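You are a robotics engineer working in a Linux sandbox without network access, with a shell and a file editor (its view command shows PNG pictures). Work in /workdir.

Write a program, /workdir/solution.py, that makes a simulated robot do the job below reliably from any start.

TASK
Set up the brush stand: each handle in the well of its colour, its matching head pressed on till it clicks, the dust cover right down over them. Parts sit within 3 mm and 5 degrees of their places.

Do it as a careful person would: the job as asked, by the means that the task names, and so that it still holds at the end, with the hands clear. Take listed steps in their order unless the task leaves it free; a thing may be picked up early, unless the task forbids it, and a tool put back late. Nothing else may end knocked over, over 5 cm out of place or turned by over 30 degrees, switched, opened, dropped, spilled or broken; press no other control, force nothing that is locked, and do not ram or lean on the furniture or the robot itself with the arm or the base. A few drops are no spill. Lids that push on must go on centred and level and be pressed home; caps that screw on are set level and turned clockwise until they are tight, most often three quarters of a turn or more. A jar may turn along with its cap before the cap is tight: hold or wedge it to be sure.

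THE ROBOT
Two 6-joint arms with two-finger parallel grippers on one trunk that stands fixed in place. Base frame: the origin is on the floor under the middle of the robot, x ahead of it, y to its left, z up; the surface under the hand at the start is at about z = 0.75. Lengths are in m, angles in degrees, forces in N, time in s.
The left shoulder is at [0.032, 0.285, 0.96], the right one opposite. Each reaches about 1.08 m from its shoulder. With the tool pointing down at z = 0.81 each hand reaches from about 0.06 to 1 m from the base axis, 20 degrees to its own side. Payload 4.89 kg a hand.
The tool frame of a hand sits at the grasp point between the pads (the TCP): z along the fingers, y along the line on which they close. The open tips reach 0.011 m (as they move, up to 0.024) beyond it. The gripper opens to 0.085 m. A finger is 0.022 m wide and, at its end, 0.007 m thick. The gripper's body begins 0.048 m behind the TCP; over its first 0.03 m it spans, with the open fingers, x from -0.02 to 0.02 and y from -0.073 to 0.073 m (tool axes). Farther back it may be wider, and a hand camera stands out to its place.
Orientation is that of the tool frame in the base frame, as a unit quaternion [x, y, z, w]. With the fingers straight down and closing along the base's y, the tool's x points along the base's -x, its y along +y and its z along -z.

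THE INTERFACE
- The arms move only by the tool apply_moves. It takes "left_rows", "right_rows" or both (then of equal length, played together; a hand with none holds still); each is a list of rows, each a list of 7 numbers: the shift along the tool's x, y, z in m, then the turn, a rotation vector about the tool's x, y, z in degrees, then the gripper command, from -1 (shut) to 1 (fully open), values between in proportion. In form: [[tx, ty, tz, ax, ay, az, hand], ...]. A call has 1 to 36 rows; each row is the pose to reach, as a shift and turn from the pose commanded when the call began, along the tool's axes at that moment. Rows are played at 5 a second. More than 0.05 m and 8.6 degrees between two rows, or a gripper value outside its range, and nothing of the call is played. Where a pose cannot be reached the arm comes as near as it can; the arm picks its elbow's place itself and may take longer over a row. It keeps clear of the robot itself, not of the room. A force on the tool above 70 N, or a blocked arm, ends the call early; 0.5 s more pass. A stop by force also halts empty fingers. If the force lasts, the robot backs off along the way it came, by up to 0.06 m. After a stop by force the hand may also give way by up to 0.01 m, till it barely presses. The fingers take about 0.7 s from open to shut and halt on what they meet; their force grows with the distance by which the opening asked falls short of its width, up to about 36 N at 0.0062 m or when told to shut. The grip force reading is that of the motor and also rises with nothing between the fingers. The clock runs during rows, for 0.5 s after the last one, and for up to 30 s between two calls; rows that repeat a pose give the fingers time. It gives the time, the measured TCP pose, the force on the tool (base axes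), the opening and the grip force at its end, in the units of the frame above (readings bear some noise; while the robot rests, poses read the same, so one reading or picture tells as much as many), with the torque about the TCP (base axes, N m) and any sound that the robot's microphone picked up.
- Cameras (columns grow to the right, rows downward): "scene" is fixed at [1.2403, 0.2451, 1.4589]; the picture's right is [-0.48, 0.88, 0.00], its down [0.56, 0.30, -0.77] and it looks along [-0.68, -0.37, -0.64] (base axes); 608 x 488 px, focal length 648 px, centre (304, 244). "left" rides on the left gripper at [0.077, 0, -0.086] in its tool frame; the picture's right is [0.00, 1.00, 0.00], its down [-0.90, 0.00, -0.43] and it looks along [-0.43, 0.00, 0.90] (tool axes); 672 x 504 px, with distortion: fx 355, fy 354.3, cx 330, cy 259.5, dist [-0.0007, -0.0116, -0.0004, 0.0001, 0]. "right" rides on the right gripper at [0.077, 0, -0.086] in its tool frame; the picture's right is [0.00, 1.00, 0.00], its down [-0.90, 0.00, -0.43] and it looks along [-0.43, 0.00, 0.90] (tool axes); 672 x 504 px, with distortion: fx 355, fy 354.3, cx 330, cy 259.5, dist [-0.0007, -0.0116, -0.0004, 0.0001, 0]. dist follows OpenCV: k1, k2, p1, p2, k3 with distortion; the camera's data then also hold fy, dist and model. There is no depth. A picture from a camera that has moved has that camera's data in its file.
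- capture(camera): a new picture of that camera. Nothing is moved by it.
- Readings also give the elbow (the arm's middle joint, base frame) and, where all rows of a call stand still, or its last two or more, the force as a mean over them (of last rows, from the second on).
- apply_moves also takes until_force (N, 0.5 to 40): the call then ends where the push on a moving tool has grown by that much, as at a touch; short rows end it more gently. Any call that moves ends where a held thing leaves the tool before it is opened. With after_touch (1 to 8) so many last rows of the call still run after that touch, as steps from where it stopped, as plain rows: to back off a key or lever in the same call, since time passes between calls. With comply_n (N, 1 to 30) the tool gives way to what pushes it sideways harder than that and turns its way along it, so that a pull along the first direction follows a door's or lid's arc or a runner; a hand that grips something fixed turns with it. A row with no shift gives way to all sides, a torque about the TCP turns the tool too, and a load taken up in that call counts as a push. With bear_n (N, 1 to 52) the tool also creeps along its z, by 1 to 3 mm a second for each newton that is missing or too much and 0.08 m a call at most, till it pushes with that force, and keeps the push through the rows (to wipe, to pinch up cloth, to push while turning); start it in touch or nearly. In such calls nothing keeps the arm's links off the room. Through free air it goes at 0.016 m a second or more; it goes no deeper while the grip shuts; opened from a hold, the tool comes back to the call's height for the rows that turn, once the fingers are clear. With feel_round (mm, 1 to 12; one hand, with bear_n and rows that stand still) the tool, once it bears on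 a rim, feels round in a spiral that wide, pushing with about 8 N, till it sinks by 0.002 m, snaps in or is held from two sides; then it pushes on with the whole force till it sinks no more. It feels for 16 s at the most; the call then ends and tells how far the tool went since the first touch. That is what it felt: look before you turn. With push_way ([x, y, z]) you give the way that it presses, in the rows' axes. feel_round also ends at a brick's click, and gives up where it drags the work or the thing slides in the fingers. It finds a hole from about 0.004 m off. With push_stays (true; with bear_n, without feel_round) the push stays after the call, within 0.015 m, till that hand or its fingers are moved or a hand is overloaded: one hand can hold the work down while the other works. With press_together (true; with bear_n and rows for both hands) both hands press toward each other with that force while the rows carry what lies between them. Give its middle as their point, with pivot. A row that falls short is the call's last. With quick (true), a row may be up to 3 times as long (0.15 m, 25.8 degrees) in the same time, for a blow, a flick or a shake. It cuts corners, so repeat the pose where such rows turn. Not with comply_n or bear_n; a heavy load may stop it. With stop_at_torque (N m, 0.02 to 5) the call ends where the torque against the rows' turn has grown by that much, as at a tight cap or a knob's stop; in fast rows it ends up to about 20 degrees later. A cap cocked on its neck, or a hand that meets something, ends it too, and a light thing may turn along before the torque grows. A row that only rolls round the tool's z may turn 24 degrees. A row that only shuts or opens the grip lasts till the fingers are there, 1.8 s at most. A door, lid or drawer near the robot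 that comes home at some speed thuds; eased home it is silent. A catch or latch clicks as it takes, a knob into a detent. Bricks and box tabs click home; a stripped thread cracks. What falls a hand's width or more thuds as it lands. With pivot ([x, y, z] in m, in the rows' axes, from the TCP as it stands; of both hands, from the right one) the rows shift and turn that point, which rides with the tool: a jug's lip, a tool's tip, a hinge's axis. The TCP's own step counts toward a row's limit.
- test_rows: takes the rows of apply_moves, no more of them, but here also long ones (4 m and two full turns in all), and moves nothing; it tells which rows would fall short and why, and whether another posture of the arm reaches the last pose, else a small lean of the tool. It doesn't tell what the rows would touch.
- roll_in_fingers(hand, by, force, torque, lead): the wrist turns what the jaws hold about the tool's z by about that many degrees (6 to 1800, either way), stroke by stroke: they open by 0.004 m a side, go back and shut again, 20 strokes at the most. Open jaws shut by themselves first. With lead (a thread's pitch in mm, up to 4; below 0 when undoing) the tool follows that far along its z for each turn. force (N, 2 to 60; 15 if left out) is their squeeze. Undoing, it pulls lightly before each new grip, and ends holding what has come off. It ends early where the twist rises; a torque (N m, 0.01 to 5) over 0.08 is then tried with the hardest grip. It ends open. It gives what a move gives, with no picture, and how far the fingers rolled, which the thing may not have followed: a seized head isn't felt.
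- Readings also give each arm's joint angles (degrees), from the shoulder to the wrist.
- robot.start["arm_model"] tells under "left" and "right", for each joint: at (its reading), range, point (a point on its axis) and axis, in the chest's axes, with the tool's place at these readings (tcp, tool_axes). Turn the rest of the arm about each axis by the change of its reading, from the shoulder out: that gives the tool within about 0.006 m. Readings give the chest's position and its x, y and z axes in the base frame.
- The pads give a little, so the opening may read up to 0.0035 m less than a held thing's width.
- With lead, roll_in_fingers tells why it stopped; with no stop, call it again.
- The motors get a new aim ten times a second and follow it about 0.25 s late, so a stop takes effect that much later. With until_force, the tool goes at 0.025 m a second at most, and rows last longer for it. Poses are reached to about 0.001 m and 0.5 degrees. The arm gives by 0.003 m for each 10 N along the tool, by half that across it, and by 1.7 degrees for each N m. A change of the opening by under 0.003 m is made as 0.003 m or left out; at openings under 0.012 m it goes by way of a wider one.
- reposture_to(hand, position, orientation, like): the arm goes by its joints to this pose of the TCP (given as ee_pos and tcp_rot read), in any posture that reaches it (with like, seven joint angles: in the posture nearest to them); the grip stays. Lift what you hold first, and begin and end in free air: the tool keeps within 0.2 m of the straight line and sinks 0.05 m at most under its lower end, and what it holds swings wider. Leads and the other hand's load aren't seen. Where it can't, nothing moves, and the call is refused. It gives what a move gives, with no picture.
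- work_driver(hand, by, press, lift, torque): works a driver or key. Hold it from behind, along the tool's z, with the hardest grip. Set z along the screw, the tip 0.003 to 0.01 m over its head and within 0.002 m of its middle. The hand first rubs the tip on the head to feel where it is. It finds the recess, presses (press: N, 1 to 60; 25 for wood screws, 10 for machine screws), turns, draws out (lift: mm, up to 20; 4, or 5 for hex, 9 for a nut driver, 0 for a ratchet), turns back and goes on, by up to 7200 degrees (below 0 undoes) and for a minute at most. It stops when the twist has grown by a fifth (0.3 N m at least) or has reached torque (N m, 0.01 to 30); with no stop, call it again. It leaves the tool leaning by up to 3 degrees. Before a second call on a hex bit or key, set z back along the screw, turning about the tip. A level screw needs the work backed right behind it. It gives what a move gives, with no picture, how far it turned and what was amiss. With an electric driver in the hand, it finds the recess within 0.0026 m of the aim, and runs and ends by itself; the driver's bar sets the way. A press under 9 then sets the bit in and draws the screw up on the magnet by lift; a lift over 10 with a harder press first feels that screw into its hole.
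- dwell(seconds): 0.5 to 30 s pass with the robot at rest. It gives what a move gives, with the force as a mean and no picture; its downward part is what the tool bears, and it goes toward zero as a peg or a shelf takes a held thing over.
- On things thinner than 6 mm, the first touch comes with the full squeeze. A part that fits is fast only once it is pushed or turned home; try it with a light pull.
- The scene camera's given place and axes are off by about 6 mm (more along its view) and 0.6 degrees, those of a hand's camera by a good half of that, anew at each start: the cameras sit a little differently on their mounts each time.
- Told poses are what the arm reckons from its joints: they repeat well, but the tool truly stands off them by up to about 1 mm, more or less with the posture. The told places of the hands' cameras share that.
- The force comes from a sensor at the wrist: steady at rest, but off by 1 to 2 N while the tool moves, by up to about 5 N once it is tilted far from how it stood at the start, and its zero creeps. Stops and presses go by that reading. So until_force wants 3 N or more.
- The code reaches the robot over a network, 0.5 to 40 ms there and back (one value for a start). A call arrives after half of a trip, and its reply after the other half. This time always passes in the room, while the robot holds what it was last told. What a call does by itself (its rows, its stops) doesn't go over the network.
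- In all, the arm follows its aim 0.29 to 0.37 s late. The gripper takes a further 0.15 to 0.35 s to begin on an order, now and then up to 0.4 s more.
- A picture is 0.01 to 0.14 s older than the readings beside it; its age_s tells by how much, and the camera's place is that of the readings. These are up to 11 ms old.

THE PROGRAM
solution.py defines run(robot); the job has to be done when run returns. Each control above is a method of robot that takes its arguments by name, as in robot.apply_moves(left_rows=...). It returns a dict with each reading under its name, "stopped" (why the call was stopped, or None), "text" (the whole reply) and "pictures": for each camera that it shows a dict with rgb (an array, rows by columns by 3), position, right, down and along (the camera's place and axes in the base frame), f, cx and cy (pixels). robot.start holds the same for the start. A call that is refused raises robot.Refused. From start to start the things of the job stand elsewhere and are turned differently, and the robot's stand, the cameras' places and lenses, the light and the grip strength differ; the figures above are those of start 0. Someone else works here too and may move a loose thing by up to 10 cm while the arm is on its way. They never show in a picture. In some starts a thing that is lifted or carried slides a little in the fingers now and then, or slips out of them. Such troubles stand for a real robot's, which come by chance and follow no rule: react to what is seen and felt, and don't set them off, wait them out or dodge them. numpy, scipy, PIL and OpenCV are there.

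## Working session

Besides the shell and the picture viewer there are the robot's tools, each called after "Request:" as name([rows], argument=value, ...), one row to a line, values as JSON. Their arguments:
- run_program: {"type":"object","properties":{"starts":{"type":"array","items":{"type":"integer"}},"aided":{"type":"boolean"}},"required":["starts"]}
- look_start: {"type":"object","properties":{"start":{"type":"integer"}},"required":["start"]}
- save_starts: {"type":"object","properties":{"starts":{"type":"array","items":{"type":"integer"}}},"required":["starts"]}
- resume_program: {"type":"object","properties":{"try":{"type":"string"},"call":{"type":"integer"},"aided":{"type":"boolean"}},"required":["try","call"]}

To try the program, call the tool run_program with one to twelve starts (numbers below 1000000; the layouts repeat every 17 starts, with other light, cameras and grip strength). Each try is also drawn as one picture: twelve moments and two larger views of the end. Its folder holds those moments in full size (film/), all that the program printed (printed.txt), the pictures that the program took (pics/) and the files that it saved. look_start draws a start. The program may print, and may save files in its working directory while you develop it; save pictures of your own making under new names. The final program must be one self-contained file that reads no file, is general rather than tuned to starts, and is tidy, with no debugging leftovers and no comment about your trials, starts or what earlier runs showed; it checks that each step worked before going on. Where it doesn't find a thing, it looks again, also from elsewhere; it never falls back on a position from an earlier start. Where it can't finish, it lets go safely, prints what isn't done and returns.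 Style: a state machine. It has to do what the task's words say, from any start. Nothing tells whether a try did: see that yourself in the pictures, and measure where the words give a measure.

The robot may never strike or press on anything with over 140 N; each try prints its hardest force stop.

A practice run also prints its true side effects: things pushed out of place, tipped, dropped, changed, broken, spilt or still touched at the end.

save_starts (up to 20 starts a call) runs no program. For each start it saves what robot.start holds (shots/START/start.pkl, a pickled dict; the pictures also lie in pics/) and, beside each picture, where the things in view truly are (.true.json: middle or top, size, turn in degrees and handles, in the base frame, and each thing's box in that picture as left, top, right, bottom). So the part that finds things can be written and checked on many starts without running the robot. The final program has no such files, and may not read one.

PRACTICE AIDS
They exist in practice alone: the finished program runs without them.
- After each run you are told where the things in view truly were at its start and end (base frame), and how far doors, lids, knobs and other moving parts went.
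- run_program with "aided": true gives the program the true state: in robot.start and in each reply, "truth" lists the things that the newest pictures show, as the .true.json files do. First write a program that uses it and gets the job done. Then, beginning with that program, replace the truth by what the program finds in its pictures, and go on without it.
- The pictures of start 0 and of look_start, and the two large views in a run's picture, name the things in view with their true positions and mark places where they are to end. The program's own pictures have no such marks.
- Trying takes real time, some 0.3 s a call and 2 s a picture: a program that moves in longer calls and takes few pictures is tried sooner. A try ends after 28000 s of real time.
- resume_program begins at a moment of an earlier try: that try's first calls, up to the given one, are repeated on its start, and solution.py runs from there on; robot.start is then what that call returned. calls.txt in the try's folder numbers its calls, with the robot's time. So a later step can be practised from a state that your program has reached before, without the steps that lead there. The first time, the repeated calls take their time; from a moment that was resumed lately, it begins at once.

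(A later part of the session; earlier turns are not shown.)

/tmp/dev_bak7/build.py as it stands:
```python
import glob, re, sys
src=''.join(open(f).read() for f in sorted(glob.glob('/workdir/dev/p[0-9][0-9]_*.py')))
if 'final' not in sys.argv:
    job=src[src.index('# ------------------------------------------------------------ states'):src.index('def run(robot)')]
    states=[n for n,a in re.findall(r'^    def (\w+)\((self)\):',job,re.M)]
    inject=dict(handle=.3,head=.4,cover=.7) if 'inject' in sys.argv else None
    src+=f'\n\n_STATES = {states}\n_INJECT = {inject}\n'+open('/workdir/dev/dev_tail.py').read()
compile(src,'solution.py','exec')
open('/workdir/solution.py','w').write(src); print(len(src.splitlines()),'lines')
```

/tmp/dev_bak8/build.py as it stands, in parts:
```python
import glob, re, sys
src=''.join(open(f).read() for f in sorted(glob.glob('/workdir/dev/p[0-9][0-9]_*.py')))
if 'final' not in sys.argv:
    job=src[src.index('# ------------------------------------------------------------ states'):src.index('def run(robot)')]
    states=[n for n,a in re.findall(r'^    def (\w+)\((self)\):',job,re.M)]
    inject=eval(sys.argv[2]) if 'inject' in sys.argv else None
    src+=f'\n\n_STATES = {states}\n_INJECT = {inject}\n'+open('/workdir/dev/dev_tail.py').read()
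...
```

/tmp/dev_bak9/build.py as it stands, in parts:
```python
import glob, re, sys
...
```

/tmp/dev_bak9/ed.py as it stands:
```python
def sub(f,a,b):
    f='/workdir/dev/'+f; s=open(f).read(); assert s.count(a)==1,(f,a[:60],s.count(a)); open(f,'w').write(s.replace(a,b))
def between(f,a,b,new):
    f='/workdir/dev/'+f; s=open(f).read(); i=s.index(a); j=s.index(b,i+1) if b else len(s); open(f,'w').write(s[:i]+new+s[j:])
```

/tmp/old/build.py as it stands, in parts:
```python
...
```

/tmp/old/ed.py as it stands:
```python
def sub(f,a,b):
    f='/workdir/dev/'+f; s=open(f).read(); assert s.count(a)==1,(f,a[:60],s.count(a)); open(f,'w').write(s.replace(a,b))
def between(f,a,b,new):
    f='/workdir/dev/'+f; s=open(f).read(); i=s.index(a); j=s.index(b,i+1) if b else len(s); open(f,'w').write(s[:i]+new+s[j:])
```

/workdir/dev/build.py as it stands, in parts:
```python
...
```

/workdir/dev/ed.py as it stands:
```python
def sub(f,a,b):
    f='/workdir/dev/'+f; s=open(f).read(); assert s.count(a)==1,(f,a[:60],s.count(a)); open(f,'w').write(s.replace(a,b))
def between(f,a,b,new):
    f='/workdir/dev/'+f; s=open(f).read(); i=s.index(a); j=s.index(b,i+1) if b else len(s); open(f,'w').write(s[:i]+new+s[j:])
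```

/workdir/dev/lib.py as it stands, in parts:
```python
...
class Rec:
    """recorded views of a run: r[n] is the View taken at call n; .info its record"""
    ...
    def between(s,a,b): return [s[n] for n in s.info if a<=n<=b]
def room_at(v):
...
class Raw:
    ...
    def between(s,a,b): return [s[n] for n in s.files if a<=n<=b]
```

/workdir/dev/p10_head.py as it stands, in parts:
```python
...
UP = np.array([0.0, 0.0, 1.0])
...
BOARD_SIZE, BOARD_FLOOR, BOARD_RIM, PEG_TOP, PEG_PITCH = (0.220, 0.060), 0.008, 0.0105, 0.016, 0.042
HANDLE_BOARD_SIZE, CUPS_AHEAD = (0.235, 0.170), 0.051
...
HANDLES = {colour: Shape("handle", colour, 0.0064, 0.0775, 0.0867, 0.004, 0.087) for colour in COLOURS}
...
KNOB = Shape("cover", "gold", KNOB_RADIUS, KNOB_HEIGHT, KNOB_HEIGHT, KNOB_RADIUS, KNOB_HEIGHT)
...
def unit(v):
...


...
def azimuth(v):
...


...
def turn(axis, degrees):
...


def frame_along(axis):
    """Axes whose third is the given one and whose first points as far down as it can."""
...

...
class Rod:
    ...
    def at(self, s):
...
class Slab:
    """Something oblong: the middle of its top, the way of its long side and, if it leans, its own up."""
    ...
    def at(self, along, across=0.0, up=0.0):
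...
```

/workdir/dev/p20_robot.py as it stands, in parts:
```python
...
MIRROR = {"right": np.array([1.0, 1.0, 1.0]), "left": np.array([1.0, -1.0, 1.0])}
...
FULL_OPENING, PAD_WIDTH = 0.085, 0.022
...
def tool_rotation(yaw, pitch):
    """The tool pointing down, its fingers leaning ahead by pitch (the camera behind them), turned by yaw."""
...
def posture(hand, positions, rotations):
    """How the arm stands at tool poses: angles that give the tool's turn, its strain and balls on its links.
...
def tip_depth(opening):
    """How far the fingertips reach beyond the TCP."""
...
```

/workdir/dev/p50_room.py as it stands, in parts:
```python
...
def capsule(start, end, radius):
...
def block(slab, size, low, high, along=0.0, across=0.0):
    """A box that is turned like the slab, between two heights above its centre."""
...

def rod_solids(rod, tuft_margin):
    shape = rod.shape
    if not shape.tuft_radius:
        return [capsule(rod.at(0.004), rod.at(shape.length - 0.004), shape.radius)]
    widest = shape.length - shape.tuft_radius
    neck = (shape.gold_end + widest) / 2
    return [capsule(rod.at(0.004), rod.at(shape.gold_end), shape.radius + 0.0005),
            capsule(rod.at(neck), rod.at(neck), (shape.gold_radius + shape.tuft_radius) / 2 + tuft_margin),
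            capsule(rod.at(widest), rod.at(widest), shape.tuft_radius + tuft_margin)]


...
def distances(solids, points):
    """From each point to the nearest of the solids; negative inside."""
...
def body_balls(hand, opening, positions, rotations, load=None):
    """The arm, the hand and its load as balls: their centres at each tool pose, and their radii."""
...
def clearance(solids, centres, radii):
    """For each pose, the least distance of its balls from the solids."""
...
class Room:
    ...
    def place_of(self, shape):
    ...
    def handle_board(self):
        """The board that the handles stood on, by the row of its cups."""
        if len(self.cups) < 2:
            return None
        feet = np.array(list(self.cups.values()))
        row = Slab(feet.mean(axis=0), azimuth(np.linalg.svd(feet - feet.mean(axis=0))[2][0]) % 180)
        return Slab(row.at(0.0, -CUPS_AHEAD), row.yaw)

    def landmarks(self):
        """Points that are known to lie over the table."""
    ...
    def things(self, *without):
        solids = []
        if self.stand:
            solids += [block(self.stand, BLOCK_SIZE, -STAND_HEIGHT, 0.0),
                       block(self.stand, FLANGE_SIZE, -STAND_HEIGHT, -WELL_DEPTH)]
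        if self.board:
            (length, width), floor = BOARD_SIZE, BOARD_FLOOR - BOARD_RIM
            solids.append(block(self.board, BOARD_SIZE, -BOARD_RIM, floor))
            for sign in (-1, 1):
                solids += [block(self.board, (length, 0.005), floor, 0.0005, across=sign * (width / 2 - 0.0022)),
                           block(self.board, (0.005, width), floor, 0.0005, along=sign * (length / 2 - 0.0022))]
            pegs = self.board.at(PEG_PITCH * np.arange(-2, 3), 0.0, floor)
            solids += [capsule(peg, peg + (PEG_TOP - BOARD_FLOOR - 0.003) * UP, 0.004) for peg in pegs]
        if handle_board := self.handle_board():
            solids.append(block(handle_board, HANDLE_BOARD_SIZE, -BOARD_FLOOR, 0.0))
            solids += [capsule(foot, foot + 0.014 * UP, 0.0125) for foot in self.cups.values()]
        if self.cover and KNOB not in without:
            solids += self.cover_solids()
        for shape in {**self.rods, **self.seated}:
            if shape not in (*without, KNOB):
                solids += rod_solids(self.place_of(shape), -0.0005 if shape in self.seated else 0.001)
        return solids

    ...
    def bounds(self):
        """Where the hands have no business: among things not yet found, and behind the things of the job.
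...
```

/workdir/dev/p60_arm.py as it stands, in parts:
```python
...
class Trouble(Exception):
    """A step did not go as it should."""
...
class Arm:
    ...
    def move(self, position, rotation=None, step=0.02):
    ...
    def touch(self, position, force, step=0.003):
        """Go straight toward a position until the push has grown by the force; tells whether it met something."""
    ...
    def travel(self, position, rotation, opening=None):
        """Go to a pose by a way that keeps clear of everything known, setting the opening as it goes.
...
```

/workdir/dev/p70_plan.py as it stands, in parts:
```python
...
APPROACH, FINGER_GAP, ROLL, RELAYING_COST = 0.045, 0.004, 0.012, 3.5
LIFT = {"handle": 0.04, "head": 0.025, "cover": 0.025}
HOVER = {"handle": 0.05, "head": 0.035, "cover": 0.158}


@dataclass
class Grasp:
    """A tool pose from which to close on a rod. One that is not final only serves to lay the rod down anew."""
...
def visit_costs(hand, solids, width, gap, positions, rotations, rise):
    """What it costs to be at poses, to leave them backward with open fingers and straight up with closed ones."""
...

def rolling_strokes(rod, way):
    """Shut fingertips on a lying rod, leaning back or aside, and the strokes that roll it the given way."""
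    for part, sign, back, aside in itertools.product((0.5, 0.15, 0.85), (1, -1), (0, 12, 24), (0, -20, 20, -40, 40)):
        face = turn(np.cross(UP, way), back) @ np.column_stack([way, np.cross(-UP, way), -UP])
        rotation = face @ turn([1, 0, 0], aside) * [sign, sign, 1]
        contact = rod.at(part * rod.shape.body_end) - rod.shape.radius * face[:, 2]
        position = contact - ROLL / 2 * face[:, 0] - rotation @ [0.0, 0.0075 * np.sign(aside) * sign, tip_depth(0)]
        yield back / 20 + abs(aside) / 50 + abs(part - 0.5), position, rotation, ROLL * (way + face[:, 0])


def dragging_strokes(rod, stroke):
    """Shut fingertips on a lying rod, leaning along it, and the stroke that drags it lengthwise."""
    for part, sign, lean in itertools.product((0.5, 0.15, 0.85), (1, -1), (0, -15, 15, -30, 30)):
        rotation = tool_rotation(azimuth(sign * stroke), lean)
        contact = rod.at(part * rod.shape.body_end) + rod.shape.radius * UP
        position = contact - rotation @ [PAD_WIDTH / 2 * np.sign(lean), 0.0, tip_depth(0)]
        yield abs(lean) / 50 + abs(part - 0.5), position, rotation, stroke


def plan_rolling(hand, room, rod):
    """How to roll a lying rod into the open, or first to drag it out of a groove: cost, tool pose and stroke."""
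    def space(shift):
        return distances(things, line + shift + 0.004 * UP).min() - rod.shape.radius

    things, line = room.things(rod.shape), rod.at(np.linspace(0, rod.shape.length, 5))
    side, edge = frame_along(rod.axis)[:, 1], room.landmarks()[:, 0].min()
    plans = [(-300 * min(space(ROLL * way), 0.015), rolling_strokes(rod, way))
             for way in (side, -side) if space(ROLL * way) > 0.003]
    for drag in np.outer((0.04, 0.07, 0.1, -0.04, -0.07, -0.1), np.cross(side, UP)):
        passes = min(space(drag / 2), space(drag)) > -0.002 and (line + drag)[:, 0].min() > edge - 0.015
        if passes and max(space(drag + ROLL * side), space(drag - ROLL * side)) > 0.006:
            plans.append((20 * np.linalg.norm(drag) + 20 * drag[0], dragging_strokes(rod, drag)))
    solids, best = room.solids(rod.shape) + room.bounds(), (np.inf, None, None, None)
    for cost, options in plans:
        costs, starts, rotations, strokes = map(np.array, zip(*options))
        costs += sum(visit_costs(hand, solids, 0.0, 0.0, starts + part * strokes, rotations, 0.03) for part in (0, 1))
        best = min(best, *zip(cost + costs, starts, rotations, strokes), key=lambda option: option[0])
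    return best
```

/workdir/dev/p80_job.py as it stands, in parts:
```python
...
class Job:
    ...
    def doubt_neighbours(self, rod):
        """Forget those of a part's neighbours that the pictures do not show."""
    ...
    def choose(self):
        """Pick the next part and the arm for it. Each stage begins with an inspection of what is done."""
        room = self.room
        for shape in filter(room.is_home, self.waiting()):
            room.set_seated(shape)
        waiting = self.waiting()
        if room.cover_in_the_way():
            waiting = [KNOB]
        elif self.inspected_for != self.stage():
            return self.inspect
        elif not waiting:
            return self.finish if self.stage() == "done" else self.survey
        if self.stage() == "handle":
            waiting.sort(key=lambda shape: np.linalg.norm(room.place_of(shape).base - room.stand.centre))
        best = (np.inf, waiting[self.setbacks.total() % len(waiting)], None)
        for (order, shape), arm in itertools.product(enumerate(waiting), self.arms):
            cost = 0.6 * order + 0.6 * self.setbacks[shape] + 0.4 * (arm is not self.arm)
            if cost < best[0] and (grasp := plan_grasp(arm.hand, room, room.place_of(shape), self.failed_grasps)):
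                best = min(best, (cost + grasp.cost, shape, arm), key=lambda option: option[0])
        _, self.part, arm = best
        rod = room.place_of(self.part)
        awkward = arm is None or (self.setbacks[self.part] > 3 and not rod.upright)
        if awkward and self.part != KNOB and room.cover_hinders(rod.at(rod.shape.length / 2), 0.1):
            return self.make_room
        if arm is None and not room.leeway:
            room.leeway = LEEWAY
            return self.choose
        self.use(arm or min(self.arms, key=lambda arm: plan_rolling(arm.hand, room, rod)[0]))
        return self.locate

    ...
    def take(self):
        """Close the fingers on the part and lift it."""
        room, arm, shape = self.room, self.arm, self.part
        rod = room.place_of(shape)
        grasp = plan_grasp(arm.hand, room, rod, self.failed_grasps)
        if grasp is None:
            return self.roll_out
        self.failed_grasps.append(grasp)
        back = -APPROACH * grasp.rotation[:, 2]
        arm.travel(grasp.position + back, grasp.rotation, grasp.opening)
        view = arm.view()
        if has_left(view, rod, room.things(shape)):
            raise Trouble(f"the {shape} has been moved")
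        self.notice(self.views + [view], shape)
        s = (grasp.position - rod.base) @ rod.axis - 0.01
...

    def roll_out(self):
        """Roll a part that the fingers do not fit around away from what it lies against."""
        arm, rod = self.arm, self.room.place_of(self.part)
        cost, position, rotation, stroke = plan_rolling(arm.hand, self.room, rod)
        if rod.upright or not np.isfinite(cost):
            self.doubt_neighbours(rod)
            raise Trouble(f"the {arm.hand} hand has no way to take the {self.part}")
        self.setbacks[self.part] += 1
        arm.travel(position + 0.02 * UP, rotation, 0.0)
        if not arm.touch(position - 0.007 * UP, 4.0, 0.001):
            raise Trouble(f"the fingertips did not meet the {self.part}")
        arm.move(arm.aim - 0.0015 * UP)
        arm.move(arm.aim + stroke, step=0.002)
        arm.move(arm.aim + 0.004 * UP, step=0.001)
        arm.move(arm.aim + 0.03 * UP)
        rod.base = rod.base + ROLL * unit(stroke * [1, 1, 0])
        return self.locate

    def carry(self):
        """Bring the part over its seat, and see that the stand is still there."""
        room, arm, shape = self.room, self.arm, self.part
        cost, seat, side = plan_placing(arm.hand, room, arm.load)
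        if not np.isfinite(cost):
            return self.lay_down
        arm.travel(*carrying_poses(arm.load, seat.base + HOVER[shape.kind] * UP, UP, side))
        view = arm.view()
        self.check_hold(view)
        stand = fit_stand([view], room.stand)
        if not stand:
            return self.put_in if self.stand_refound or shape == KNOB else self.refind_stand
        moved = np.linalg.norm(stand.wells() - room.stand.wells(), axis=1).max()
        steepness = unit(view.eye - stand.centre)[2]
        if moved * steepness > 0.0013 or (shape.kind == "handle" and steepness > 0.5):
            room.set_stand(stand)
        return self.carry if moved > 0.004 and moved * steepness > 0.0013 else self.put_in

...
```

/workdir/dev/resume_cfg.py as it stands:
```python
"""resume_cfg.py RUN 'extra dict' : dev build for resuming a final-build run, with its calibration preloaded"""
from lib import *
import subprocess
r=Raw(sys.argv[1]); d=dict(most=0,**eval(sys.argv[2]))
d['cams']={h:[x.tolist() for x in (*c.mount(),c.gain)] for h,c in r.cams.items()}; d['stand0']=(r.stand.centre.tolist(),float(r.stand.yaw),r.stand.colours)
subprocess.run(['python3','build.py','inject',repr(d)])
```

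View /workdir/view/a.png

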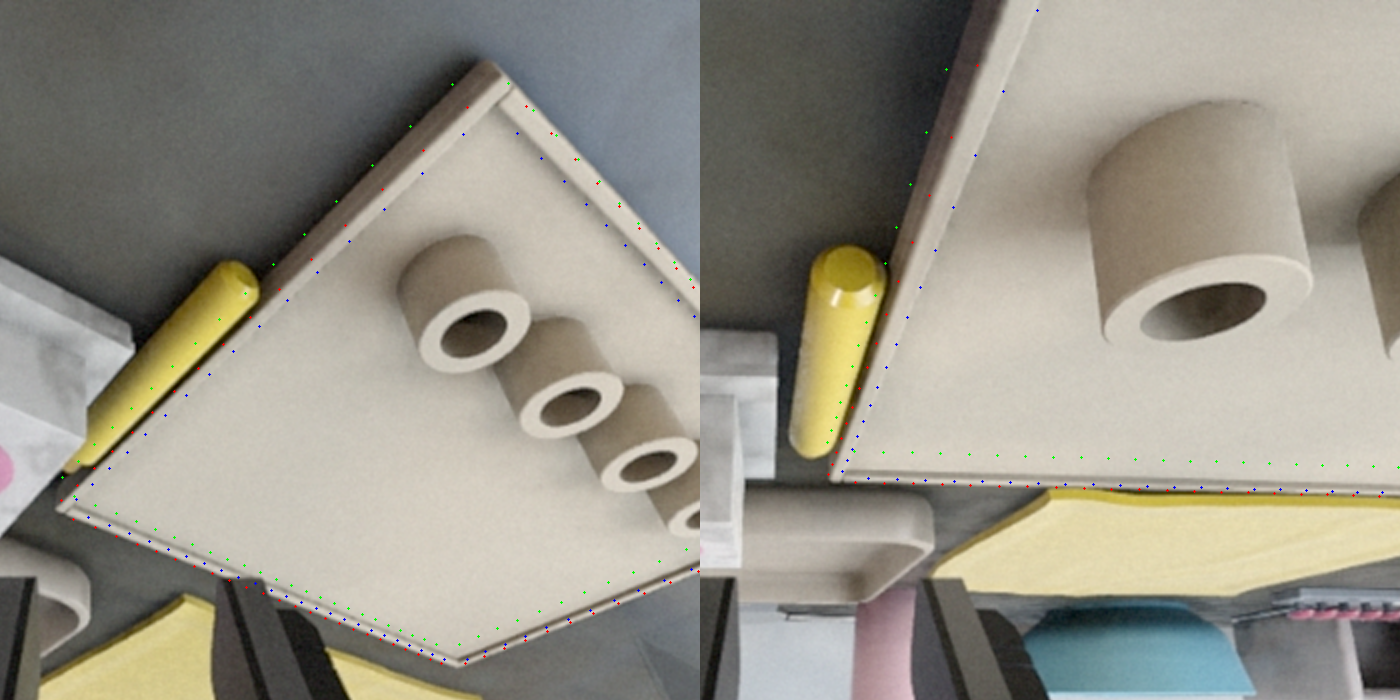

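```bash
cd /workdir/dev; cat > e1.py <<'E'
from ed import *
between('p70_plan.py','def rolling_strokes(',None,'''def rolling_strokes(rod, way):
    """Shut fingertips on a lying rod, leaning back or aside, that roll it the given way."""
    for part, sign, back, aside in itertools.product((0.5, 0.15, 0.85), (1, -1), (0, 12, 24), (0, -20, 20, -40, 40)):
        face = turn(np.cross(UP, way), back) @ np.column_stack([way, np.cross(-UP, way), -UP])
        rotation = face @ turn([1, 0, 0], aside) * [sign, sign, 1]
        contact = rod.at(part * rod.shape.body_end) - rod.shape.radius * face[:, 2]
        position = contact - ROLL / 2 * face[:, 0] - rotation @ [0.0, 0.0075 * np.sign(aside) * sign, tip_depth(0)]
        cost = back / 20 + abs(aside) / 50 + abs(part - 0.5)
        yield Stroke(cost, position, rotation, ROLL * (way + face[:, 0]), ROLL * way, True)


def pushing_strokes(rod, shift):
    """Shut fingertips behind the end of a lying rod, an edge dipping into its groove, that push it lengthwise."""
    way = unit(shift)
    end = min(rod.at([0.0, rod.shape.length]), key=lambda point: point @ way)
    tips = np.array(list(itertools.product((-PAD_WIDTH / 2, PAD_WIDTH / 2), (-0.0075, 0.0075), [tip_depth(0)])))
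    for sign, lean, aside, height in itertools.product((1, -1), (0, -20, 20), (0, -20, 20, -35, 35), (0.0, 0.0025)):
        rotation = turn(way, aside) @ tool_rotation(azimuth(sign * way), lean)
        corners = tips @ rotation.T
        lowest = corners[corners[:, 2] < corners[:, 2].min() + 0.001].mean(axis=0)
        position = end + height * UP - lowest - (np.max((corners - lowest) @ way) + 0.006) * way
        yield Stroke(abs(lean) / 60 + abs(aside) / 60 + 150 * height, position, rotation, shift + 0.006 * way, shift, False)


def plan_stroke(hand, room, rod):
    """How to roll a lying rod into the open, or first to push it out of a groove."""
    def space(shift):
        return distances(things, line + shift + 0.004 * UP).min() - rod.shape.radius

    things, line = room.things(rod.shape), rod.at(np.linspace(0, rod.shape.length, 5))
    side, edge = frame_along(rod.axis)[:, 1], room.landmarks()[:, 0].min()
    plans = [(-300 * min(space(ROLL * way), 0.015), rolling_strokes(rod, way))
             for way in (side, -side) if space(ROLL * way) > 0.003]
    for way in (np.cross(side, UP), np.cross(UP, side)):
        for shift in np.outer(np.arange(0.02, 0.13, 0.01), way):
            if space(shift) < -0.002 or (line + shift)[:, 0].min() < edge - 0.015:
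                break
            if max(space(shift + ROLL * side), space(shift - ROLL * side)) > 0.008:
                plans.append((10 * np.linalg.norm(shift) + 20 * shift[0], pushing_strokes(rod, shift)))
                break
    strokes = [stroke._replace(cost=stroke.cost + cost) for cost, options in plans for stroke in options]
    if not strokes:
        return Stroke(np.inf, *[None] * 5)
    costs, starts, rotations, ways, _, _ = map(np.array, zip(*strokes))
    solids = room.solids(rod.shape) + room.bounds()
    for part in (0.0, 0.5, 1.0):
        costs += visit_costs(hand, solids, 0.0, 0.0, starts + part * ways, rotations, 0.03) / 1.5
    return strokes[np.argmin(costs)]._replace(cost=costs.min())
''')
sub('p70_plan.py','''HOVER = {"handle": 0.05, "head": 0.035, "cover": 0.158}
''','''HOVER = {"handle": 0.05, "head": 0.035, "cover": 0.158}

# Shut fingertips go from a pose along a way, on top of a rod or behind it, and so shift the rod.
Stroke = namedtuple("Stroke", "cost position rotation way shift on_top")
''')
between('p80_job.py','    def roll_out(self):','    def carry(self):','''    def dislodge(self):
        """Roll or push a part that the fingers do not fit around away from what it lies against."""
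        arm, rod = self.arm, self.room.place_of(self.part)
        stroke = plan_stroke(arm.hand, self.room, rod)
        if rod.upright or not np.isfinite(stroke.cost):
            self.doubt_neighbours(rod)
            raise Trouble(f"the {arm.hand} hand has no way to take the {self.part}")
        self.setbacks[self.part] += 1
        arm.travel(stroke.position + 0.02 * UP, stroke.rotation, 0.0)
        touched = arm.touch(stroke.position - 0.007 * UP * stroke.on_top, 4.0, 0.001)
        if not stroke.on_top:
            arm.move(arm.aim + 0.0007 * UP * touched)
            arm.touch(arm.aim + stroke.way, 7.0, 0.003)
        elif touched:
            arm.move(arm.aim - 0.0015 * UP)
            arm.move(arm.aim + stroke.way, step=0.002)
        else:
            raise Trouble(f"the fingertips did not meet the {self.part}")
        arm.move(arm.aim + 0.004 * UP, step=0.001)
        arm.move(arm.aim + 0.03 * UP)
        rod.base = rod.base + stroke.shift
        return self.locate

''')
sub('p80_job.py','return self.roll_out','return self.dislodge')
sub('p80_job.py','plan_rolling(arm.hand, room, rod)[0]','plan_stroke(arm.hand, room, rod).cost')
between('p50_room.py','        if self.board:\n            (length, width)','        if self.cover and KNOB not in without','''        if self.board:
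            pegs = self.board.at(PEG_PITCH * np.arange(-2, 3), 0.0, BOARD_FLOOR - BOARD_RIM)
            solids += board_solids(self.board, BOARD_SIZE)
            solids += [capsule(peg, peg + (PEG_TOP - BOARD_FLOOR - 0.003) * UP, 0.004) for peg in pegs]
        if handle_board := self.handle_board():
            solids += board_solids(handle_board, HANDLE_BOARD_SIZE)
            solids += [capsule(foot, foot + 0.014 * UP, 0.0125) for foot in self.cups.values()]
''')
sub('p50_room.py','return Slab(row.at(0.0, -CUPS_AHEAD), row.yaw)','return Slab(row.at(0.0, -CUPS_AHEAD, BOARD_RIM - BOARD_FLOOR), row.yaw)')
sub('p50_room.py','def rod_solids(','''def board_solids(board, size):
    """A board's floor and the four sides of its rim."""
    (length, width), floor = size, BOARD_FLOOR - BOARD_RIM
    solids = [block(board, size, -BOARD_RIM, floor)]
    for sign in (-1, 1):
        solids += [block(board, (length, 0.005), floor, 0.0005, across=sign * (width / 2 - 0.0022)),
                   block(board, (0.005, width), floor, 0.0005, along=sign * (length / 2 - 0.0022))]
    return solids


def rod_solids(''')
E
python3 e1.py; grep -ln "plan_rolling\|roll_out" *.py; cat > t_5021.py <<'E'
from lib import *
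r=Rec('035_start5021')
for n in (39,52,65):
  v=r[n]; room=room_at(v); rod=room.rods[HANDLES['yellow']]
  for lee in (0,.04):
    room.leeway=lee
    for h in MIRROR:
        t=time.time(); s=plan_stroke(h,room,rod); print(n,lee,h,s.cost,s.position,None if s.rotation is None else s.rotation[:,2],s.shift,s.on_top,round(time.time()-t,2))
E
python3 t_5021.py; cat t_mch.py
```

```text
drops.py
e1.py
t_1033.py
t_5021.py
t_mc.py
t_mch.py
t_new.py
"""Monte Carlo: can a dropped handle be taken?"""
from t_plan import *
from multiprocessing import Pool
def scene(k):
    rng=np.random.default_rng(k); n=k%17; room=room_of(n)
    order=sorted(COLOURS,key=lambda c:np.linalg.norm(room.rods[HANDLES[c]].base-room.stand.centre)); j=rng.integers(5)
    for c in order[:j]: room.seated[HANDLES[c]]=np.zeros(3); room.rods.pop(HANDLES[c])
    sh=HANDLES[order[j]]; a=room.rods.pop(sh).base; b=room.stand.well(sh.colour)-[.03,0,0]
    things=room.things(sh); hb=room.handle_board(); front=room.landmarks()[:,0].min()-.03; s=np.linspace(.005,.082,12)
    for _ in range(3000):
        c=a+(b-a)*rng.uniform(0.1,1)+rng.normal(0,.03,3); yaw=rng.uniform(0,360); ax=heading(yaw)
        q=(c-hb.centre)@hb.axes(); on=abs(q[0])<.1175 and abs(q[1])<.085
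        c[2]=.75+.0064+.008*on
        def gap(c,ax): return (distances(things,c+np.outer(s-.0435,ax)+.0008*UP)-.0064).min()
        if gap(c,ax)<0 or c[0]<front: continue
        way=np.cross(UP,ax)
        for step in range(int(rng.exponential(.04)/.001)):
            if gap(c+.001*way,ax)<0:
                for _ in range(rng.integers(0,30)):   # swing round along what it met
                    opts=[(turn(UP,d)@ax) for d in (-2,2)]; ax2=max(opts,key=lambda x:gap(c+.001*way,x))
                    if gap(c+.001*way,ax2)<0: break
                    ax=ax2; c=c+.001*way
                break
            c=c+.001*way
        q=(c+np.outer([-.04,.04],ax)-hb.centre)@hb.axes()
        if c[0]<front or (on and (np.abs(q[:,0]).max()>.112 or np.abs(q[:,1]).max()>.08)): continue
        room.rods[sh]=Rod(sh,c-.0435*ax,ax); return room,sh,on
def one(k):
    room,sh,on=scene(k); rod=room.rods[sh]; steps=[]; t0=time.time()
    for _ in range(6):
        gs=[g for h in MIRROR if (g:=plan_grasp(h,room,rod,()))]
        if gs: steps.append('final' if min(gs,key=lambda g:g.cost).final else 'shift'); break
        if room.cover_hinders(rod.at(.0435),.1): room.cover_home,room.cover=room.cover,room.cover_aside(); steps.append('aside'); continue
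        if not room.leeway: room.leeway=.04; steps.append('lee'); continue
        best=min((plan_rolling(h,room,rod) for h in MIRROR),key=lambda x:x[0])
        if not np.isfinite(best[0]): steps.append('none'); break
        steps.append('roll'); rod.base=rod.base+ROLL*unit(best[3]*[1,1,0])
    return k,'on' if on else 'table','>'.join(steps),time.time()-t0
if __name__=='__main__':
    out=Pool(2).map(one,eval(sys.argv[1]))
    print(sorted(Counter(o[1:3] for o in out).items()),'cpu max',max(o[3] for o in out))
    bad=[o[0] for o in out if not o[2].endswith(('final','shift'))]; print(len(bad),bad)
    ims=[]
    for k in bad[:24]:
        room,sh,on=scene(k); rod=room.rods[sh]; c=rod.at(.0435); g=np.stack(np.meshgrid(np.linspace(.15,-.15,200),np.linspace(.15,-.15,200),indexing='ij'),-1)
        im=np.zeros((200,200,3),np.uint8)
        for z,v in [(.755,60),(.77,110),(.8,170),(.88,240)]:
            im[distances(room.things(sh),np.concatenate([g+c[:2],np.full((200,200,1),z)],-1))<0]=v
        im[distances(rod_solids(rod,0),np.concatenate([g+c[:2],np.full((200,200,1),c[2])],-1))<0]=(255,60,60)
        im[0]=im[:,0]=(0,0,255); ims.append(label(im,f'{k} {c[0]:.2f} {c[1]:.2f}'))
    if ims: save('a',grid(ims,6))Traceback (most recent call last):
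  File "/workdir/dev/t_5021.py", line 4, in <module>
    v=r[n]; room=room_at(v); rod=room.rods[HANDLES['yellow']]
      ~^^^
  File "/workdir/dev/lib.py", line 44, in __getitem__
    i=s.info[n]; f=s.files[s.index[n]]; assert i['hand'] in f
                                               ^^^^^^^^^^^^^^
AssertionError
```

```bash
cd /workdir/dev; sed -i 's/roll_out/dislodge/g' drops.py brief.py; cat > t_5021.py <<'E'
from lib import *
r=Rec('034_start5021')
for dx in (0,-.008,-.018,.02):
  v=r[162]; room=room_at(v); rod=room.rods[HANDLES['yellow']]; rod.base=rod.base+dx*rod.axis
  for lee in (0,.04):
    room.leeway=lee
    for h in MIRROR:
        t=time.time(); s=plan_stroke(h,room,rod); print(dx,lee,h,s.cost,s.position,None if s.rotation is None else s.rotation[:,2],s.shift,s.on_top,round(time.time()-t,2))
E
python3 t_5021.py
python3 - <<'E'
for f in ('t_mc.py','t_mch.py'):
    s=open('/workdir/dev/'+f).read()
    import re
    print(f,[l for l in s.splitlines() if 'plan_rolling' in l or 'best[' in l])
E
```

```text
0 0 right inf [0.8  0.14 0.78] [ 0.  0. -1.] [ 0.12  0.   -0.  ] False 0.11
0 0 left inf [0.8  0.14 0.78] [ 0.  0. -1.] [ 0.12  0.   -0.  ] False 0.26
0 0.04 right inf [0.8  0.14 0.78] [ 0.  0. -1.] [ 0.12  0.   -0.  ] False 0.11
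0 0.04 left inf [0.8  0.14 0.78] [ 0.  0. -1.] [ 0.12  0.   -0.  ] False 0.26
-0.008 0 right inf [0.91 0.14 0.78] [ 0.  0. -1.] [-0.07 -0.    0.  ] False 0.08
-0.008 0 left inf [0.91 0.14 0.78] [ 0.  0. -1.] [-0.07 -0.    0.  ] False 0.11
-0.008 0.04 right inf [0.91 0.14 0.78] [ 0.  0. -1.] [-0.07 -0.    0.  ] False 0.07
-0.008 0.04 left inf [0.91 0.14 0.78] [ 0.  0. -1.] [-0.07 -0.    0.  ] False 0.11
-0.018 0 right inf [0.9  0.14 0.78] [ 0.  0. -1.] [-0.06 -0.    0.  ] False 0.07
-0.018 0 left inf [0.9  0.14 0.78] [ 0.  0. -1.] [-0.06 -0.    0.  ] False 0.11
-0.018 0.04 right inf [0.9  0.14 0.78] [ 0.  0. -1.] [-0.06 -0.    0.  ] False 0.07
-0.018 0.04 left inf [0.9  0.14 0.78] [ 0.  0. -1.] [-0.06 -0.    0.  ] False 0.11
0.02 0 right inf [0.82 0.14 0.78] [ 0.  0. -1.] [ 0.1  0.  -0. ] False 0.09
0.02 0 left inf [0.82 0.14 0.78] [ 0.  0. -1.] [ 0.1  0.  -0. ] False 0.23
0.02 0.04 right inf [0.82 0.14 0.78] [ 0.  0. -1.] [ 0.1  0.  -0. ] False 0.09
0.02 0.04 left inf [0.82 0.14 0.78] [ 0.  0. -1.] [ 0.1  0.  -0. ] False 0.24
t_mc.py ["    return where,(('roll' if min(plan_rolling(h,room,rod)[0] for h in MIRROR)<np.inf else 'none') if not g else 'final' if g.final else 'ends' if g.width>.03 else 'shift'),n,sh.colour,round(q@heading(slab.yaw)*1000),round(f*q@heading(slab.yaw+90)*1000),round(wrap(yaw-slab.yaw)),*diag"]
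t_mch.py ['        best=min((plan_rolling(h,room,rod) for h in MIRROR),key=lambda x:x[0])', "        if not np.isfinite(best[0]): steps.append('none'); break", "        steps.append('roll'); rod.base=rod.base+ROLL*unit(best[3]*[1,1,0])"]
```

```bash
cd /workdir/dev; cat > t_b.py <<'E'
from lib import *
r=Rec('034_start5021')
v=r[162]; room=room_at(v); rod=room.rods[HANDLES['yellow']]; room.leeway=.04
things, line = room.things(rod.shape), rod.at(np.linspace(0, rod.shape.length, 5))
side=frame_along(rod.axis)[:,1]
sp=lambda s:(distances(things,line+s+.004*UP).min()-.0064)*1000
for d in np.arange(0,.1,.01):
    s=-d*rod.axis; print(round(d,2),round(sp(s),1),round(sp(s+ROLL*side),1),round(sp(s-ROLL*side),1))
solids=room.solids(rod.shape)+room.bounds()
S=list(pushing_strokes(rod,-.07*rod.axis)); P=list(itertools.product((1, -1), (0, -20, 20), (0, -20, 20, -35, 35), (0.0, 0.0025)))
for s,p in zip(S,P):
    if p[3]==0: continue
    out=[]
    for part in (0,.5,1):
        b=body_balls('left',0.0,s.position+part*s.way,s.rotation); g=[clearance([x],*b) for x in solids]; out+= [round(float(min(g))*1000,1),int(np.argmin(g))]
    print(p,out,posture('left',s.position,s.rotation).strain.round(1))
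print(len(solids))
E
python3 t_b.py
```

```text
0.0 0.4 -7.0 -7.5
0.01 0.5 -7.1 -7.3
0.02 0.6 -7.2 -7.0
0.03 0.6 -7.3 -6.8
0.04 0.7 -7.3 -6.6
0.05 0.8 -7.4 -6.4
0.06 0.9 -7.5 -1.5
0.07 1.0 -7.4 8.5
0.08 1.1 -7.5 13.1
0.09 1.2 -7.4 13.2
(1, 0, 0, 0.0025) [-47.0, 45, -9.1, 45, -0.3, 16] 0.9
(1, 0, -20, 0.0025) [-47.7, 45, -10.7, 42, -2.8, 2] inf
(1, 0, 20, 0.0025) [-46.4, 45, -8.4, 45, 1.6, 3] inf
(1, 0, -35, 0.0025) [-48.2, 45, -20.0, 2, -11.6, 2] inf
(1, 0, 35, 0.0025) [-45.9, 45, -7.9, 45, -0.3, 16] inf
(1, -20, 0, 0.0025) [-5.4, 42, -5.1, 42, -0.1, 16] 0.8
(1, -20, -20, 0.0025) [-9.9, 2, -7.0, 2, 0.4, 16] 0.9
(1, -20, 20, 0.0025) [-3.6, 42, -4.1, 42, 2.9, 16] 0.4
(1, -20, -35, 0.0025) [-25.6, 2, -14.5, 2, 2.3, 16] 0.7
(1, -20, 35, 0.0025) [-16.2, 24, 0.6, 16, -3.7, 23] 0.2
(1, 20, 0, 0.0025) [-92.1, 45, -54.1, 45, -16.1, 45] inf
(1, 20, -20, 0.0025) [-93.5, 45, -55.5, 45, -17.5, 45] inf
(1, 20, 20, 0.0025) [-90.9, 45, -52.9, 45, -14.9, 45] inf
(1, 20, -35, 0.0025) [-94.5, 45, -56.5, 45, -25.8, 2] inf
(1, 20, 35, 0.0025) [-90.0, 45, -52.0, 45, -14.0, 45] inf
(-1, 0, 0, 0.0025) [-2.2, 45, -7.2, 42, -0.3, 16] 0.5
(-1, 0, -20, 0.0025) [-5.4, 2, -10.7, 42, -2.8, 2] inf
(-1, 0, 20, 0.0025) [-1.6, 45, -7.3, 42, 1.6, 3] 0.1
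(-1, 0, -35, 0.0025) [-16.4, 2, -20.0, 2, -11.6, 2] inf
(-1, 0, 35, 0.0025) [-8.9, 24, -5.9, 24, -0.3, 16] 0.0
(-1, -20, 0, 0.0025) [-92.1, 45, -54.1, 45, -16.1, 45] inf
(-1, -20, -20, 0.0025) [-93.5, 45, -55.5, 45, -17.5, 45] inf
(-1, -20, 20, 0.0025) [-90.9, 45, -52.9, 45, -14.9, 45] inf
(-1, -20, -35, 0.0025) [-94.5, 45, -56.5, 45, -25.8, 2] inf
(-1, -20, 35, 0.0025) [-90.0, 45, -52.0, 45, -14.0, 45] inf
(-1, 20, 0, 0.0025) [-5.4, 42, -5.1, 42, -0.1, 16] 0.0
(-1, 20, -20, 0.0025) [-9.9, 2, -7.0, 2, 0.4, 16] 0.0
(-1, 20, 20, 0.0025) [-3.6, 42, -4.1, 42, 2.9, 16] 0.0
(-1, 20, -35, 0.0025) [-25.6, 2, -14.5, 2, 2.3, 16] 0.1
(-1, 20, 35, 0.0025) [-16.2, 24, 0.6, 16, -3.7, 23] 0.0
46
```

```bash
cd /workdir/dev; cat > e1.py <<'E'
from ed import *
between('p70_plan.py','    for sign, lean, aside, height in itertools','def plan_stroke','''    for yaw, lean, aside in itertools.product((0, 90, 180, 270), (0, -20, 20), (0, -15, 15, -28, 28)):
        rotation = turn(way, aside) @ turn(np.cross(UP, way), lean) @ tool_rotation(azimuth(way) + yaw, 0)
        corners = tips @ rotation.T
        lowest = corners[corners[:, 2] < corners[:, 2].min() + 0.001].mean(axis=0)
        position = end - lowest - (np.max((corners - lowest) @ way) + 0.006) * way
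        for height in (0.0, 0.0025):
            cost = (abs(lean) + abs(aside)) / 60 + 150 * height
            yield Stroke(cost, position + height * UP, rotation, shift + 0.006 * way, shift, False)


''')
E
python3 e1.py; python3 t_5021.py
```

```text
0 0 right inf [0.8  0.14 0.78] [ 0.  0. -1.] [ 0.12  0.   -0.  ] False 0.19
0 0 left inf [0.8  0.14 0.78] [ 0.  0. -1.] [ 0.12  0.   -0.  ] False 0.6
0 0.04 right inf [0.8  0.14 0.78] [ 0.  0. -1.] [ 0.12  0.   -0.  ] False 0.19
0 0.04 left 1.85736979113549 [0.91 0.14 0.78] [ 0.35 -0.44 -0.83] [-0.07 -0.    0.  ] False 0.63
-0.008 0 right inf [0.91 0.14 0.78] [ 0.  0. -1.] [-0.07 -0.    0.  ] False 0.09
-0.008 0 left inf [0.91 0.14 0.78] [ 0.  0. -1.] [-0.07 -0.    0.  ] False 0.27
-0.008 0.04 right inf [0.91 0.14 0.78] [ 0.  0. -1.] [-0.07 -0.    0.  ] False 0.09
-0.008 0.04 left 1.7549504470480481 [0.9  0.14 0.78] [ 0.35 -0.44 -0.83] [-0.07 -0.    0.  ] False 0.27
-0.018 0 right inf [0.9  0.14 0.78] [ 0.  0. -1.] [-0.06 -0.    0.  ] False 0.1
-0.018 0 left inf [0.9  0.14 0.78] [ 0.  0. -1.] [-0.06 -0.    0.  ] False 0.3
-0.018 0.04 right inf [0.9  0.14 0.78] [ 0.  0. -1.] [-0.06 -0.    0.  ] False 0.1
-0.018 0.04 left 1.4879309708152213 [0.9  0.14 0.78] [ 0.01 -0.47 -0.88] [-0.06 -0.    0.  ] False 0.31
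0.02 0 right inf [0.82 0.14 0.78] [ 0.  0. -1.] [ 0.1  0.  -0. ] False 0.16
0.02 0 left inf [0.82 0.14 0.78] [ 0.  0. -1.] [ 0.1  0.  -0. ] False 0.67
0.02 0.04 right inf [0.82 0.14 0.78] [ 0.  0. -1.] [ 0.1  0.  -0. ] False 0.17
0.02 0.04 left inf [0.82 0.14 0.78] [ 0.  0. -1.] [ 0.1  0.  -0. ] False 0.61
```

```bash
cd /workdir/dev; python3 resume_cfg.py 034_start5021 "dict(limit=85,cups=[(.7886,.3066),(.7891,.2646),(.79,.1804),(.7891,.3482),(.7897,.2225)],seated=[('handle',c) for c in ('blue','purple','teal','pink')])"
```

```text
2530 lines
```

Request:
resume_program(try="034_start5021", call=150, aided=true)

```text
start 5021: the program ran to its end; ended at 470 s after 88 calls; force stops 0; side effects: none; picture: runs/036_start5021/film.png
truly, at the start (base frame, m): brush stand middle [0.89, 0.022, 0.771], turned -88.0 degrees; brush handle middle [0.79, 0.222, 0.801], turned 91.0 degrees; brush handle middle [0.789, 0.348, 0.801], turned 91.0 degrees; brush handle middle [0.791, 0.18, 0.801], turned 91.0 degrees; brush handle middle [0.79, 0.264, 0.801], turned 91.0 degrees; brush handle middle [0.789, 0.306, 0.801], turned 91.0 degrees; dust cover middle [0.88, 0.265, 0.843], turned 91.0 degrees; powder brush head middle [0.796, -0.188, 0.788], turned 91.0 degrees; blusher brush head middle [0.798, -0.314, 0.785], turned 91.0 degrees; contour brush head middle [0.796, -0.23, 0.782], turned 91.0 degrees; blending brush head middle [0.749, -0.147, 0.757], turned -173.0 degrees; shader brush head middle [0.779, -0.267, 0.765], turned -87.0 degrees; handle board middle [0.84, 0.264, 0.765], turned -89.0 degrees; brush head board middle [0.796, -0.23, 0.758], turned -89.0 degrees
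truly, at the end (base frame, m): brush stand middle [0.89, 0.022, 0.771], turned -88.0 degrees; brush handle middle [0.887, 0.098, 0.805], turned 115.0 degrees; brush handle middle [0.888, 0.06, 0.805], turned 91.0 degrees; brush handle middle [0.891, 0.022, 0.805], turned 81.0 degrees; brush handle middle [0.863, 0.139, 0.757], turned 91.0 degrees; brush handle middle [0.893, -0.054, 0.805], turned 51.0 degrees; dust cover middle [0.835, 0.544, 0.835], turned 90.0 degrees; powder brush head middle [0.796, -0.188, 0.788], turned 91.0 degrees; blusher brush head middle [0.798, -0.314, 0.785], turned 91.0 degrees; contour brush head middle [0.796, -0.23, 0.782], turned 91.0 degrees; blending brush head middle [0.749, -0.147, 0.757], turned -173.0 degrees; shader brush head middle [0.779, -0.267, 0.765], turned -87.0 degrees; handle board middle [0.84, 0.264, 0.765], turned -89.0 degrees; swatch tile middle [1.045, 0.07, 0.757], turned -86.0 degrees; vanity tray middle [1.045, 0.07, 0.761], turned -90.0 degrees; microfibre cloth middle [1.067, 0.343, 0.753], its own corners [[0.951, 0.451, 0.753], [0.957, 0.234, 0.754], [1.177, 0.239, 0.753], [1.171, 0.456, 0.754]], 100% lying open
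truly, parts that move: top desk drawer slides from 0 (shut) to 343 (open) mm: 0 at the start, 0 to 0 on the way, 0 at the end; pencil drawer slides from 0 (shut) to 190 (open) mm: 68 at the start, 68 to 68 on the way, 68 at the end
CRASH e 1444, in travel
    self.follow(*best[1])
    ~~~~~~~~~~~^^^^^^^^^^
  File "solution.py", line 1342, in follow
    stopped = self.play(positions[rows], rotations[rows])
  File "solution.py", line 1319, in play
    reply = self.robot.apply_moves(**{f"{self.hand}_rows": rows.tolist()}, **options)
  File "solution.py", line 2378, in apply_moves
    if self.n > (_INJECT or {}).get("limit", 1600) or time.time() - _T0[0] > 5000: raise RuntimeError("dev limit")
                                                                                   ^^^^^^^^^^^^^^^^^^^^^^^^^^^^^^^
RuntimeError: dev limit
```

```bash
cd /workdir/dev; cut -c1-200 ../runs/036_start5021/log.txt | grep -v "^  File\|^    ~\|^    self\|^    return" | head -50
```

```text
[0] t=0 overview  r
    stand ('blue', 'yellow', 'purple', 'teal', 'pink') err [-11.2   8.6   7.1] -0.1
    saw dust cover err [-10.4   9.6   2. ] tilt 0/0 yaw 90.6/90.0
[8] t=303 calibrate  r
    stand change [10.  -8.5 -6.8] 0.05 err [-1.2  0.1  0.3] -0.0
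    cam right [0. 0. 0.] [0.0, 0.0, 0.0]
    cam left [0. 0. 0.] [0.0, 0.0, 0.0]
[13] t=314 survey  l
    saw yellow handle err [-26.2  80.  -47.4] tilt 89/0 az 1
[26] t=336 inspect  r
    stand change [0.3 1.1 0. ] -0.09 err [-0.9  1.1  0.3] -0.1
[32] t=346 locate yellow handle r
    saw yellow handle err [-25.7  80.5 -48.2] tilt 90/0 az 1
[38] t=356 take yellow handle r
[38] t=356 dislodge yellow handle r
    [38] !! Trouble: the right hand has no way to take the yellow handle
[38] t=356 recover yellow handle r
[38] t=356 survey yellow handle r
[39] t=364 locate yellow handle l
    saw yellow handle err [-24.9  79.7 -48.1] tilt 90/0 az 1
[45] t=374 take yellow handle l
[45] t=374 dislodge yellow handle l
    [45] !! Trouble: the left hand has no way to take the yellow handle
[45] t=374 recover yellow handle l
[45] t=374 survey yellow handle l
[46] t=381 locate yellow handle r
    saw yellow handle err [-25.6  80.4 -48.1] tilt 90/0 az 1
[52] t=390 take yellow handle r
[52] t=390 dislodge yellow handle r
    [52] !! Trouble: the right hand has no way to take the yellow handle
[52] t=390 recover yellow handle r
[52] t=390 survey yellow handle r
[53] t=397 locate yellow handle l
    saw yellow handle err [-25.   79.6 -48. ] tilt 90/0 az 1
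[59] t=408 take yellow handle l
[59] t=408 dislodge yellow handle l
    [59] !! Trouble: the left hand has no way to take the yellow handle
[59] t=408 recover yellow handle l
[59] t=408 survey yellow handle l
[60] t=415 locate yellow handle r
    saw yellow handle err [-25.4  80.4 -48.2] tilt 90/0 az 1
[66] t=424 take yellow handle r
[66] t=424 dislodge yellow handle r
    [66] !! Trouble: the right hand has no way to take the yellow handle
[66] t=424 recover yellow handle r
[66] t=424 survey yellow handle r
[67] t=430 locate yellow handle l
    saw yellow handle err [-25.2  80.  -47.9] tilt 89/0 az 1
[73] t=440 take yellow handle l
[73] t=440 dislodge yellow handle l
```

```bash
cd /workdir/dev; cat > t_b.py <<'E'
from lib import *
r=Rec('034_start5021')
v=r[162]; room=room_at(v); rod=room.rods[HANDLES['yellow']]; room.leeway=.04
solids=room.solids(rod.shape)+room.bounds()
shift=-.07*rod.axis; way=unit(shift); end=rod.at(.087)
tips = np.array(list(itertools.product((-PAD_WIDTH / 2, PAD_WIDTH / 2), (-0.0075, 0.0075), [tip_depth(0)])))
res=[]
for yaw, lean, aside in itertools.product(range(0,360,30), (0, -15, 15,-30,30,-45,45), (0, -10,10,-20, 20, -30, 30)):
    rotation = turn(way, aside) @ turn(np.cross(UP, way), lean) @ tool_rotation(azimuth(way) + yaw, 0)
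    corners = tips @ rotation.T
    lowest = corners[corners[:, 2] < corners[:, 2].min() + 0.001].mean(axis=0)
    position = end - lowest - (np.max((corners - lowest) @ way) + 0.006) * way+.0025*UP
    for h in MIRROR:
        if not np.isfinite(posture(h,position,rotation).strain): continue
        out=[]
        for part in (0,.5,1):
            b=body_balls(h,0.0,position+part*(shift+.006*way),rotation); g=[clearance([x],*b) for x in solids]; out+= [round(float(min(g))*1000,1),int(np.argmin(g))]
        res.append((min(out[::2]),h,yaw,lean,aside,out,posture(h,position,rotation).strain.round(1)))
for x in sorted(res,reverse=True)[:40]: print(x)
E
python3 t_b.py
```

```text
(0.8, 'left', 300, 45, 30, [1.1, 16, 0.9, 16, 0.8, 16], np.float64(0.0))
(0.7, 'left', 270, 30, 30, [0.7, 2, 1.6, 2, 5.2, 16], np.float64(0.0))
(0.7, 'left', 90, 30, 30, [0.7, 2, 1.6, 2, 5.2, 16], np.float64(0.0))
(0.4, 'left', 300, 30, 20, [0.6, 16, 0.4, 16, 0.5, 16], np.float64(0.0))
(0.4, 'left', 120, 30, 20, [0.6, 16, 0.4, 16, 0.5, 16], np.float64(0.0))
(0.1, 'left', 210, 30, 20, [0.5, 16, 0.4, 16, 0.1, 23], np.float64(0.0))
(0.1, 'left', 30, 30, 20, [0.5, 16, 0.4, 16, 0.1, 23], np.float64(0.0))
(-0.2, 'left', 270, 30, 20, [-0.2, 2, -0.0, 2, 6.2, 16], np.float64(0.0))
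(-0.2, 'left', 270, 15, 20, [-0.2, 2, -0.0, 2, 5.4, 3], np.float64(0.0))
(-0.2, 'left', 90, 30, 20, [-0.2, 2, -0.0, 2, 6.2, 16], np.float64(0.0))
(-0.2, 'left', 90, 15, 20, [-0.2, 2, -0.0, 2, 5.4, 3], np.float64(0.0))
(-0.5, 'right', 270, 30, -10, [-0.2, 16, -0.3, 16, -0.5, 16], np.float64(0.6))
(-0.5, 'right', 90, 30, -10, [-0.2, 16, -0.3, 16, -0.5, 16], np.float64(0.6))
(-0.5, 'left', 270, 30, -10, [-0.2, 16, -0.3, 16, -0.5, 16], np.float64(0.0))
(-0.5, 'left', 270, 15, -10, [-0.2, 16, -0.3, 16, -0.5, 16], np.float64(0.0))
(-0.5, 'left', 90, 30, -10, [-0.2, 16, -0.3, 16, -0.5, 16], np.float64(0.0))
(-0.5, 'left', 90, 15, -10, [-0.2, 16, -0.3, 16, -0.5, 16], np.float64(0.0))
(-0.6, 'left', 300, 15, 20, [1.4, 2, -0.6, 2, 3.2, 16], np.float64(0.0))
(-0.6, 'left', 120, 15, 20, [1.4, 2, -0.6, 2, 3.2, 16], np.float64(0.0))
(-0.7, 'left', 300, 30, 30, [-0.7, 16, -0.3, 16, -0.5, 16], np.float64(0.0))
(-0.7, 'left', 120, 30, 30, [-0.7, 16, -0.3, 16, -0.5, 16], np.float64(0.0))
(-0.8, 'left', 270, 30, 0, [-0.7, 16, -0.8, 16, -0.6, 16], np.float64(0.0))
(-0.8, 'left', 90, 30, 0, [-0.7, 16, -0.8, 16, -0.6, 16], np.float64(0.0))
(-1.0, 'left', 300, 15, 10, [-1.0, 42, -0.2, 16, -0.4, 16], np.float64(0.0))
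(-1.0, 'left', 270, 15, 10, [-0.9, 2, -1.0, 2, 3.4, 3], np.float64(0.0))
(-1.0, 'left', 120, 15, 10, [-1.0, 42, -0.2, 16, -0.4, 16], np.float64(0.0))
(-1.0, 'left', 90, 15, 10, [-0.9, 2, -1.0, 2, 3.4, 3], np.float64(0.0))
(-1.3, 'right', 270, 45, 0, [-1.2, 14, -1.3, 14, -0.6, 16], np.float64(0.2))
(-1.3, 'right', 90, 45, 0, [-1.2, 14, -1.3, 14, -0.6, 16], np.float64(0.2))
(-1.3, 'left', 300, 30, 10, [-1.3, 2, 1.7, 16, 1.7, 16], np.float64(0.0))
(-1.3, 'left', 270, 45, 0, [-1.2, 14, -1.3, 14, -0.6, 16], np.float64(0.0))
(-1.3, 'left', 240, 30, 10, [-1.0, 16, -1.2, 21, -1.3, 16], np.float64(0.0))
(-1.3, 'left', 120, 30, 10, [-1.3, 2, 1.7, 16, 1.7, 16], np.float64(0.0))
(-1.3, 'left', 90, 45, 0, [-1.2, 14, -1.3, 14, -0.6, 16], np.float64(0.0))
(-1.3, 'left', 60, 30, 10, [-1.0, 16, -1.2, 21, -1.3, 16], np.float64(0.0))
(-1.4, 'left', 270, 15, 0, [-0.7, 16, -1.0, 16, -1.4, 16], np.float64(0.0))
(-1.4, 'left', 180, 0, 30, [-1.4, 45, 0.1, 42, 0.5, 16], np.float64(0.0))
(-1.4, 'left', 90, 15, 0, [-0.7, 16, -1.0, 16, -1.4, 16], np.float64(0.0))
(-2.0, 'right', 330, 45, 10, [-2.0, 2, -0.0, 16, -0.1, 16], np.float64(0.9))
(-2.0, 'left', 330, 45, 10, [-2.0, 2, -0.0, 16, -0.1, 16], np.float64(0.1))
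```

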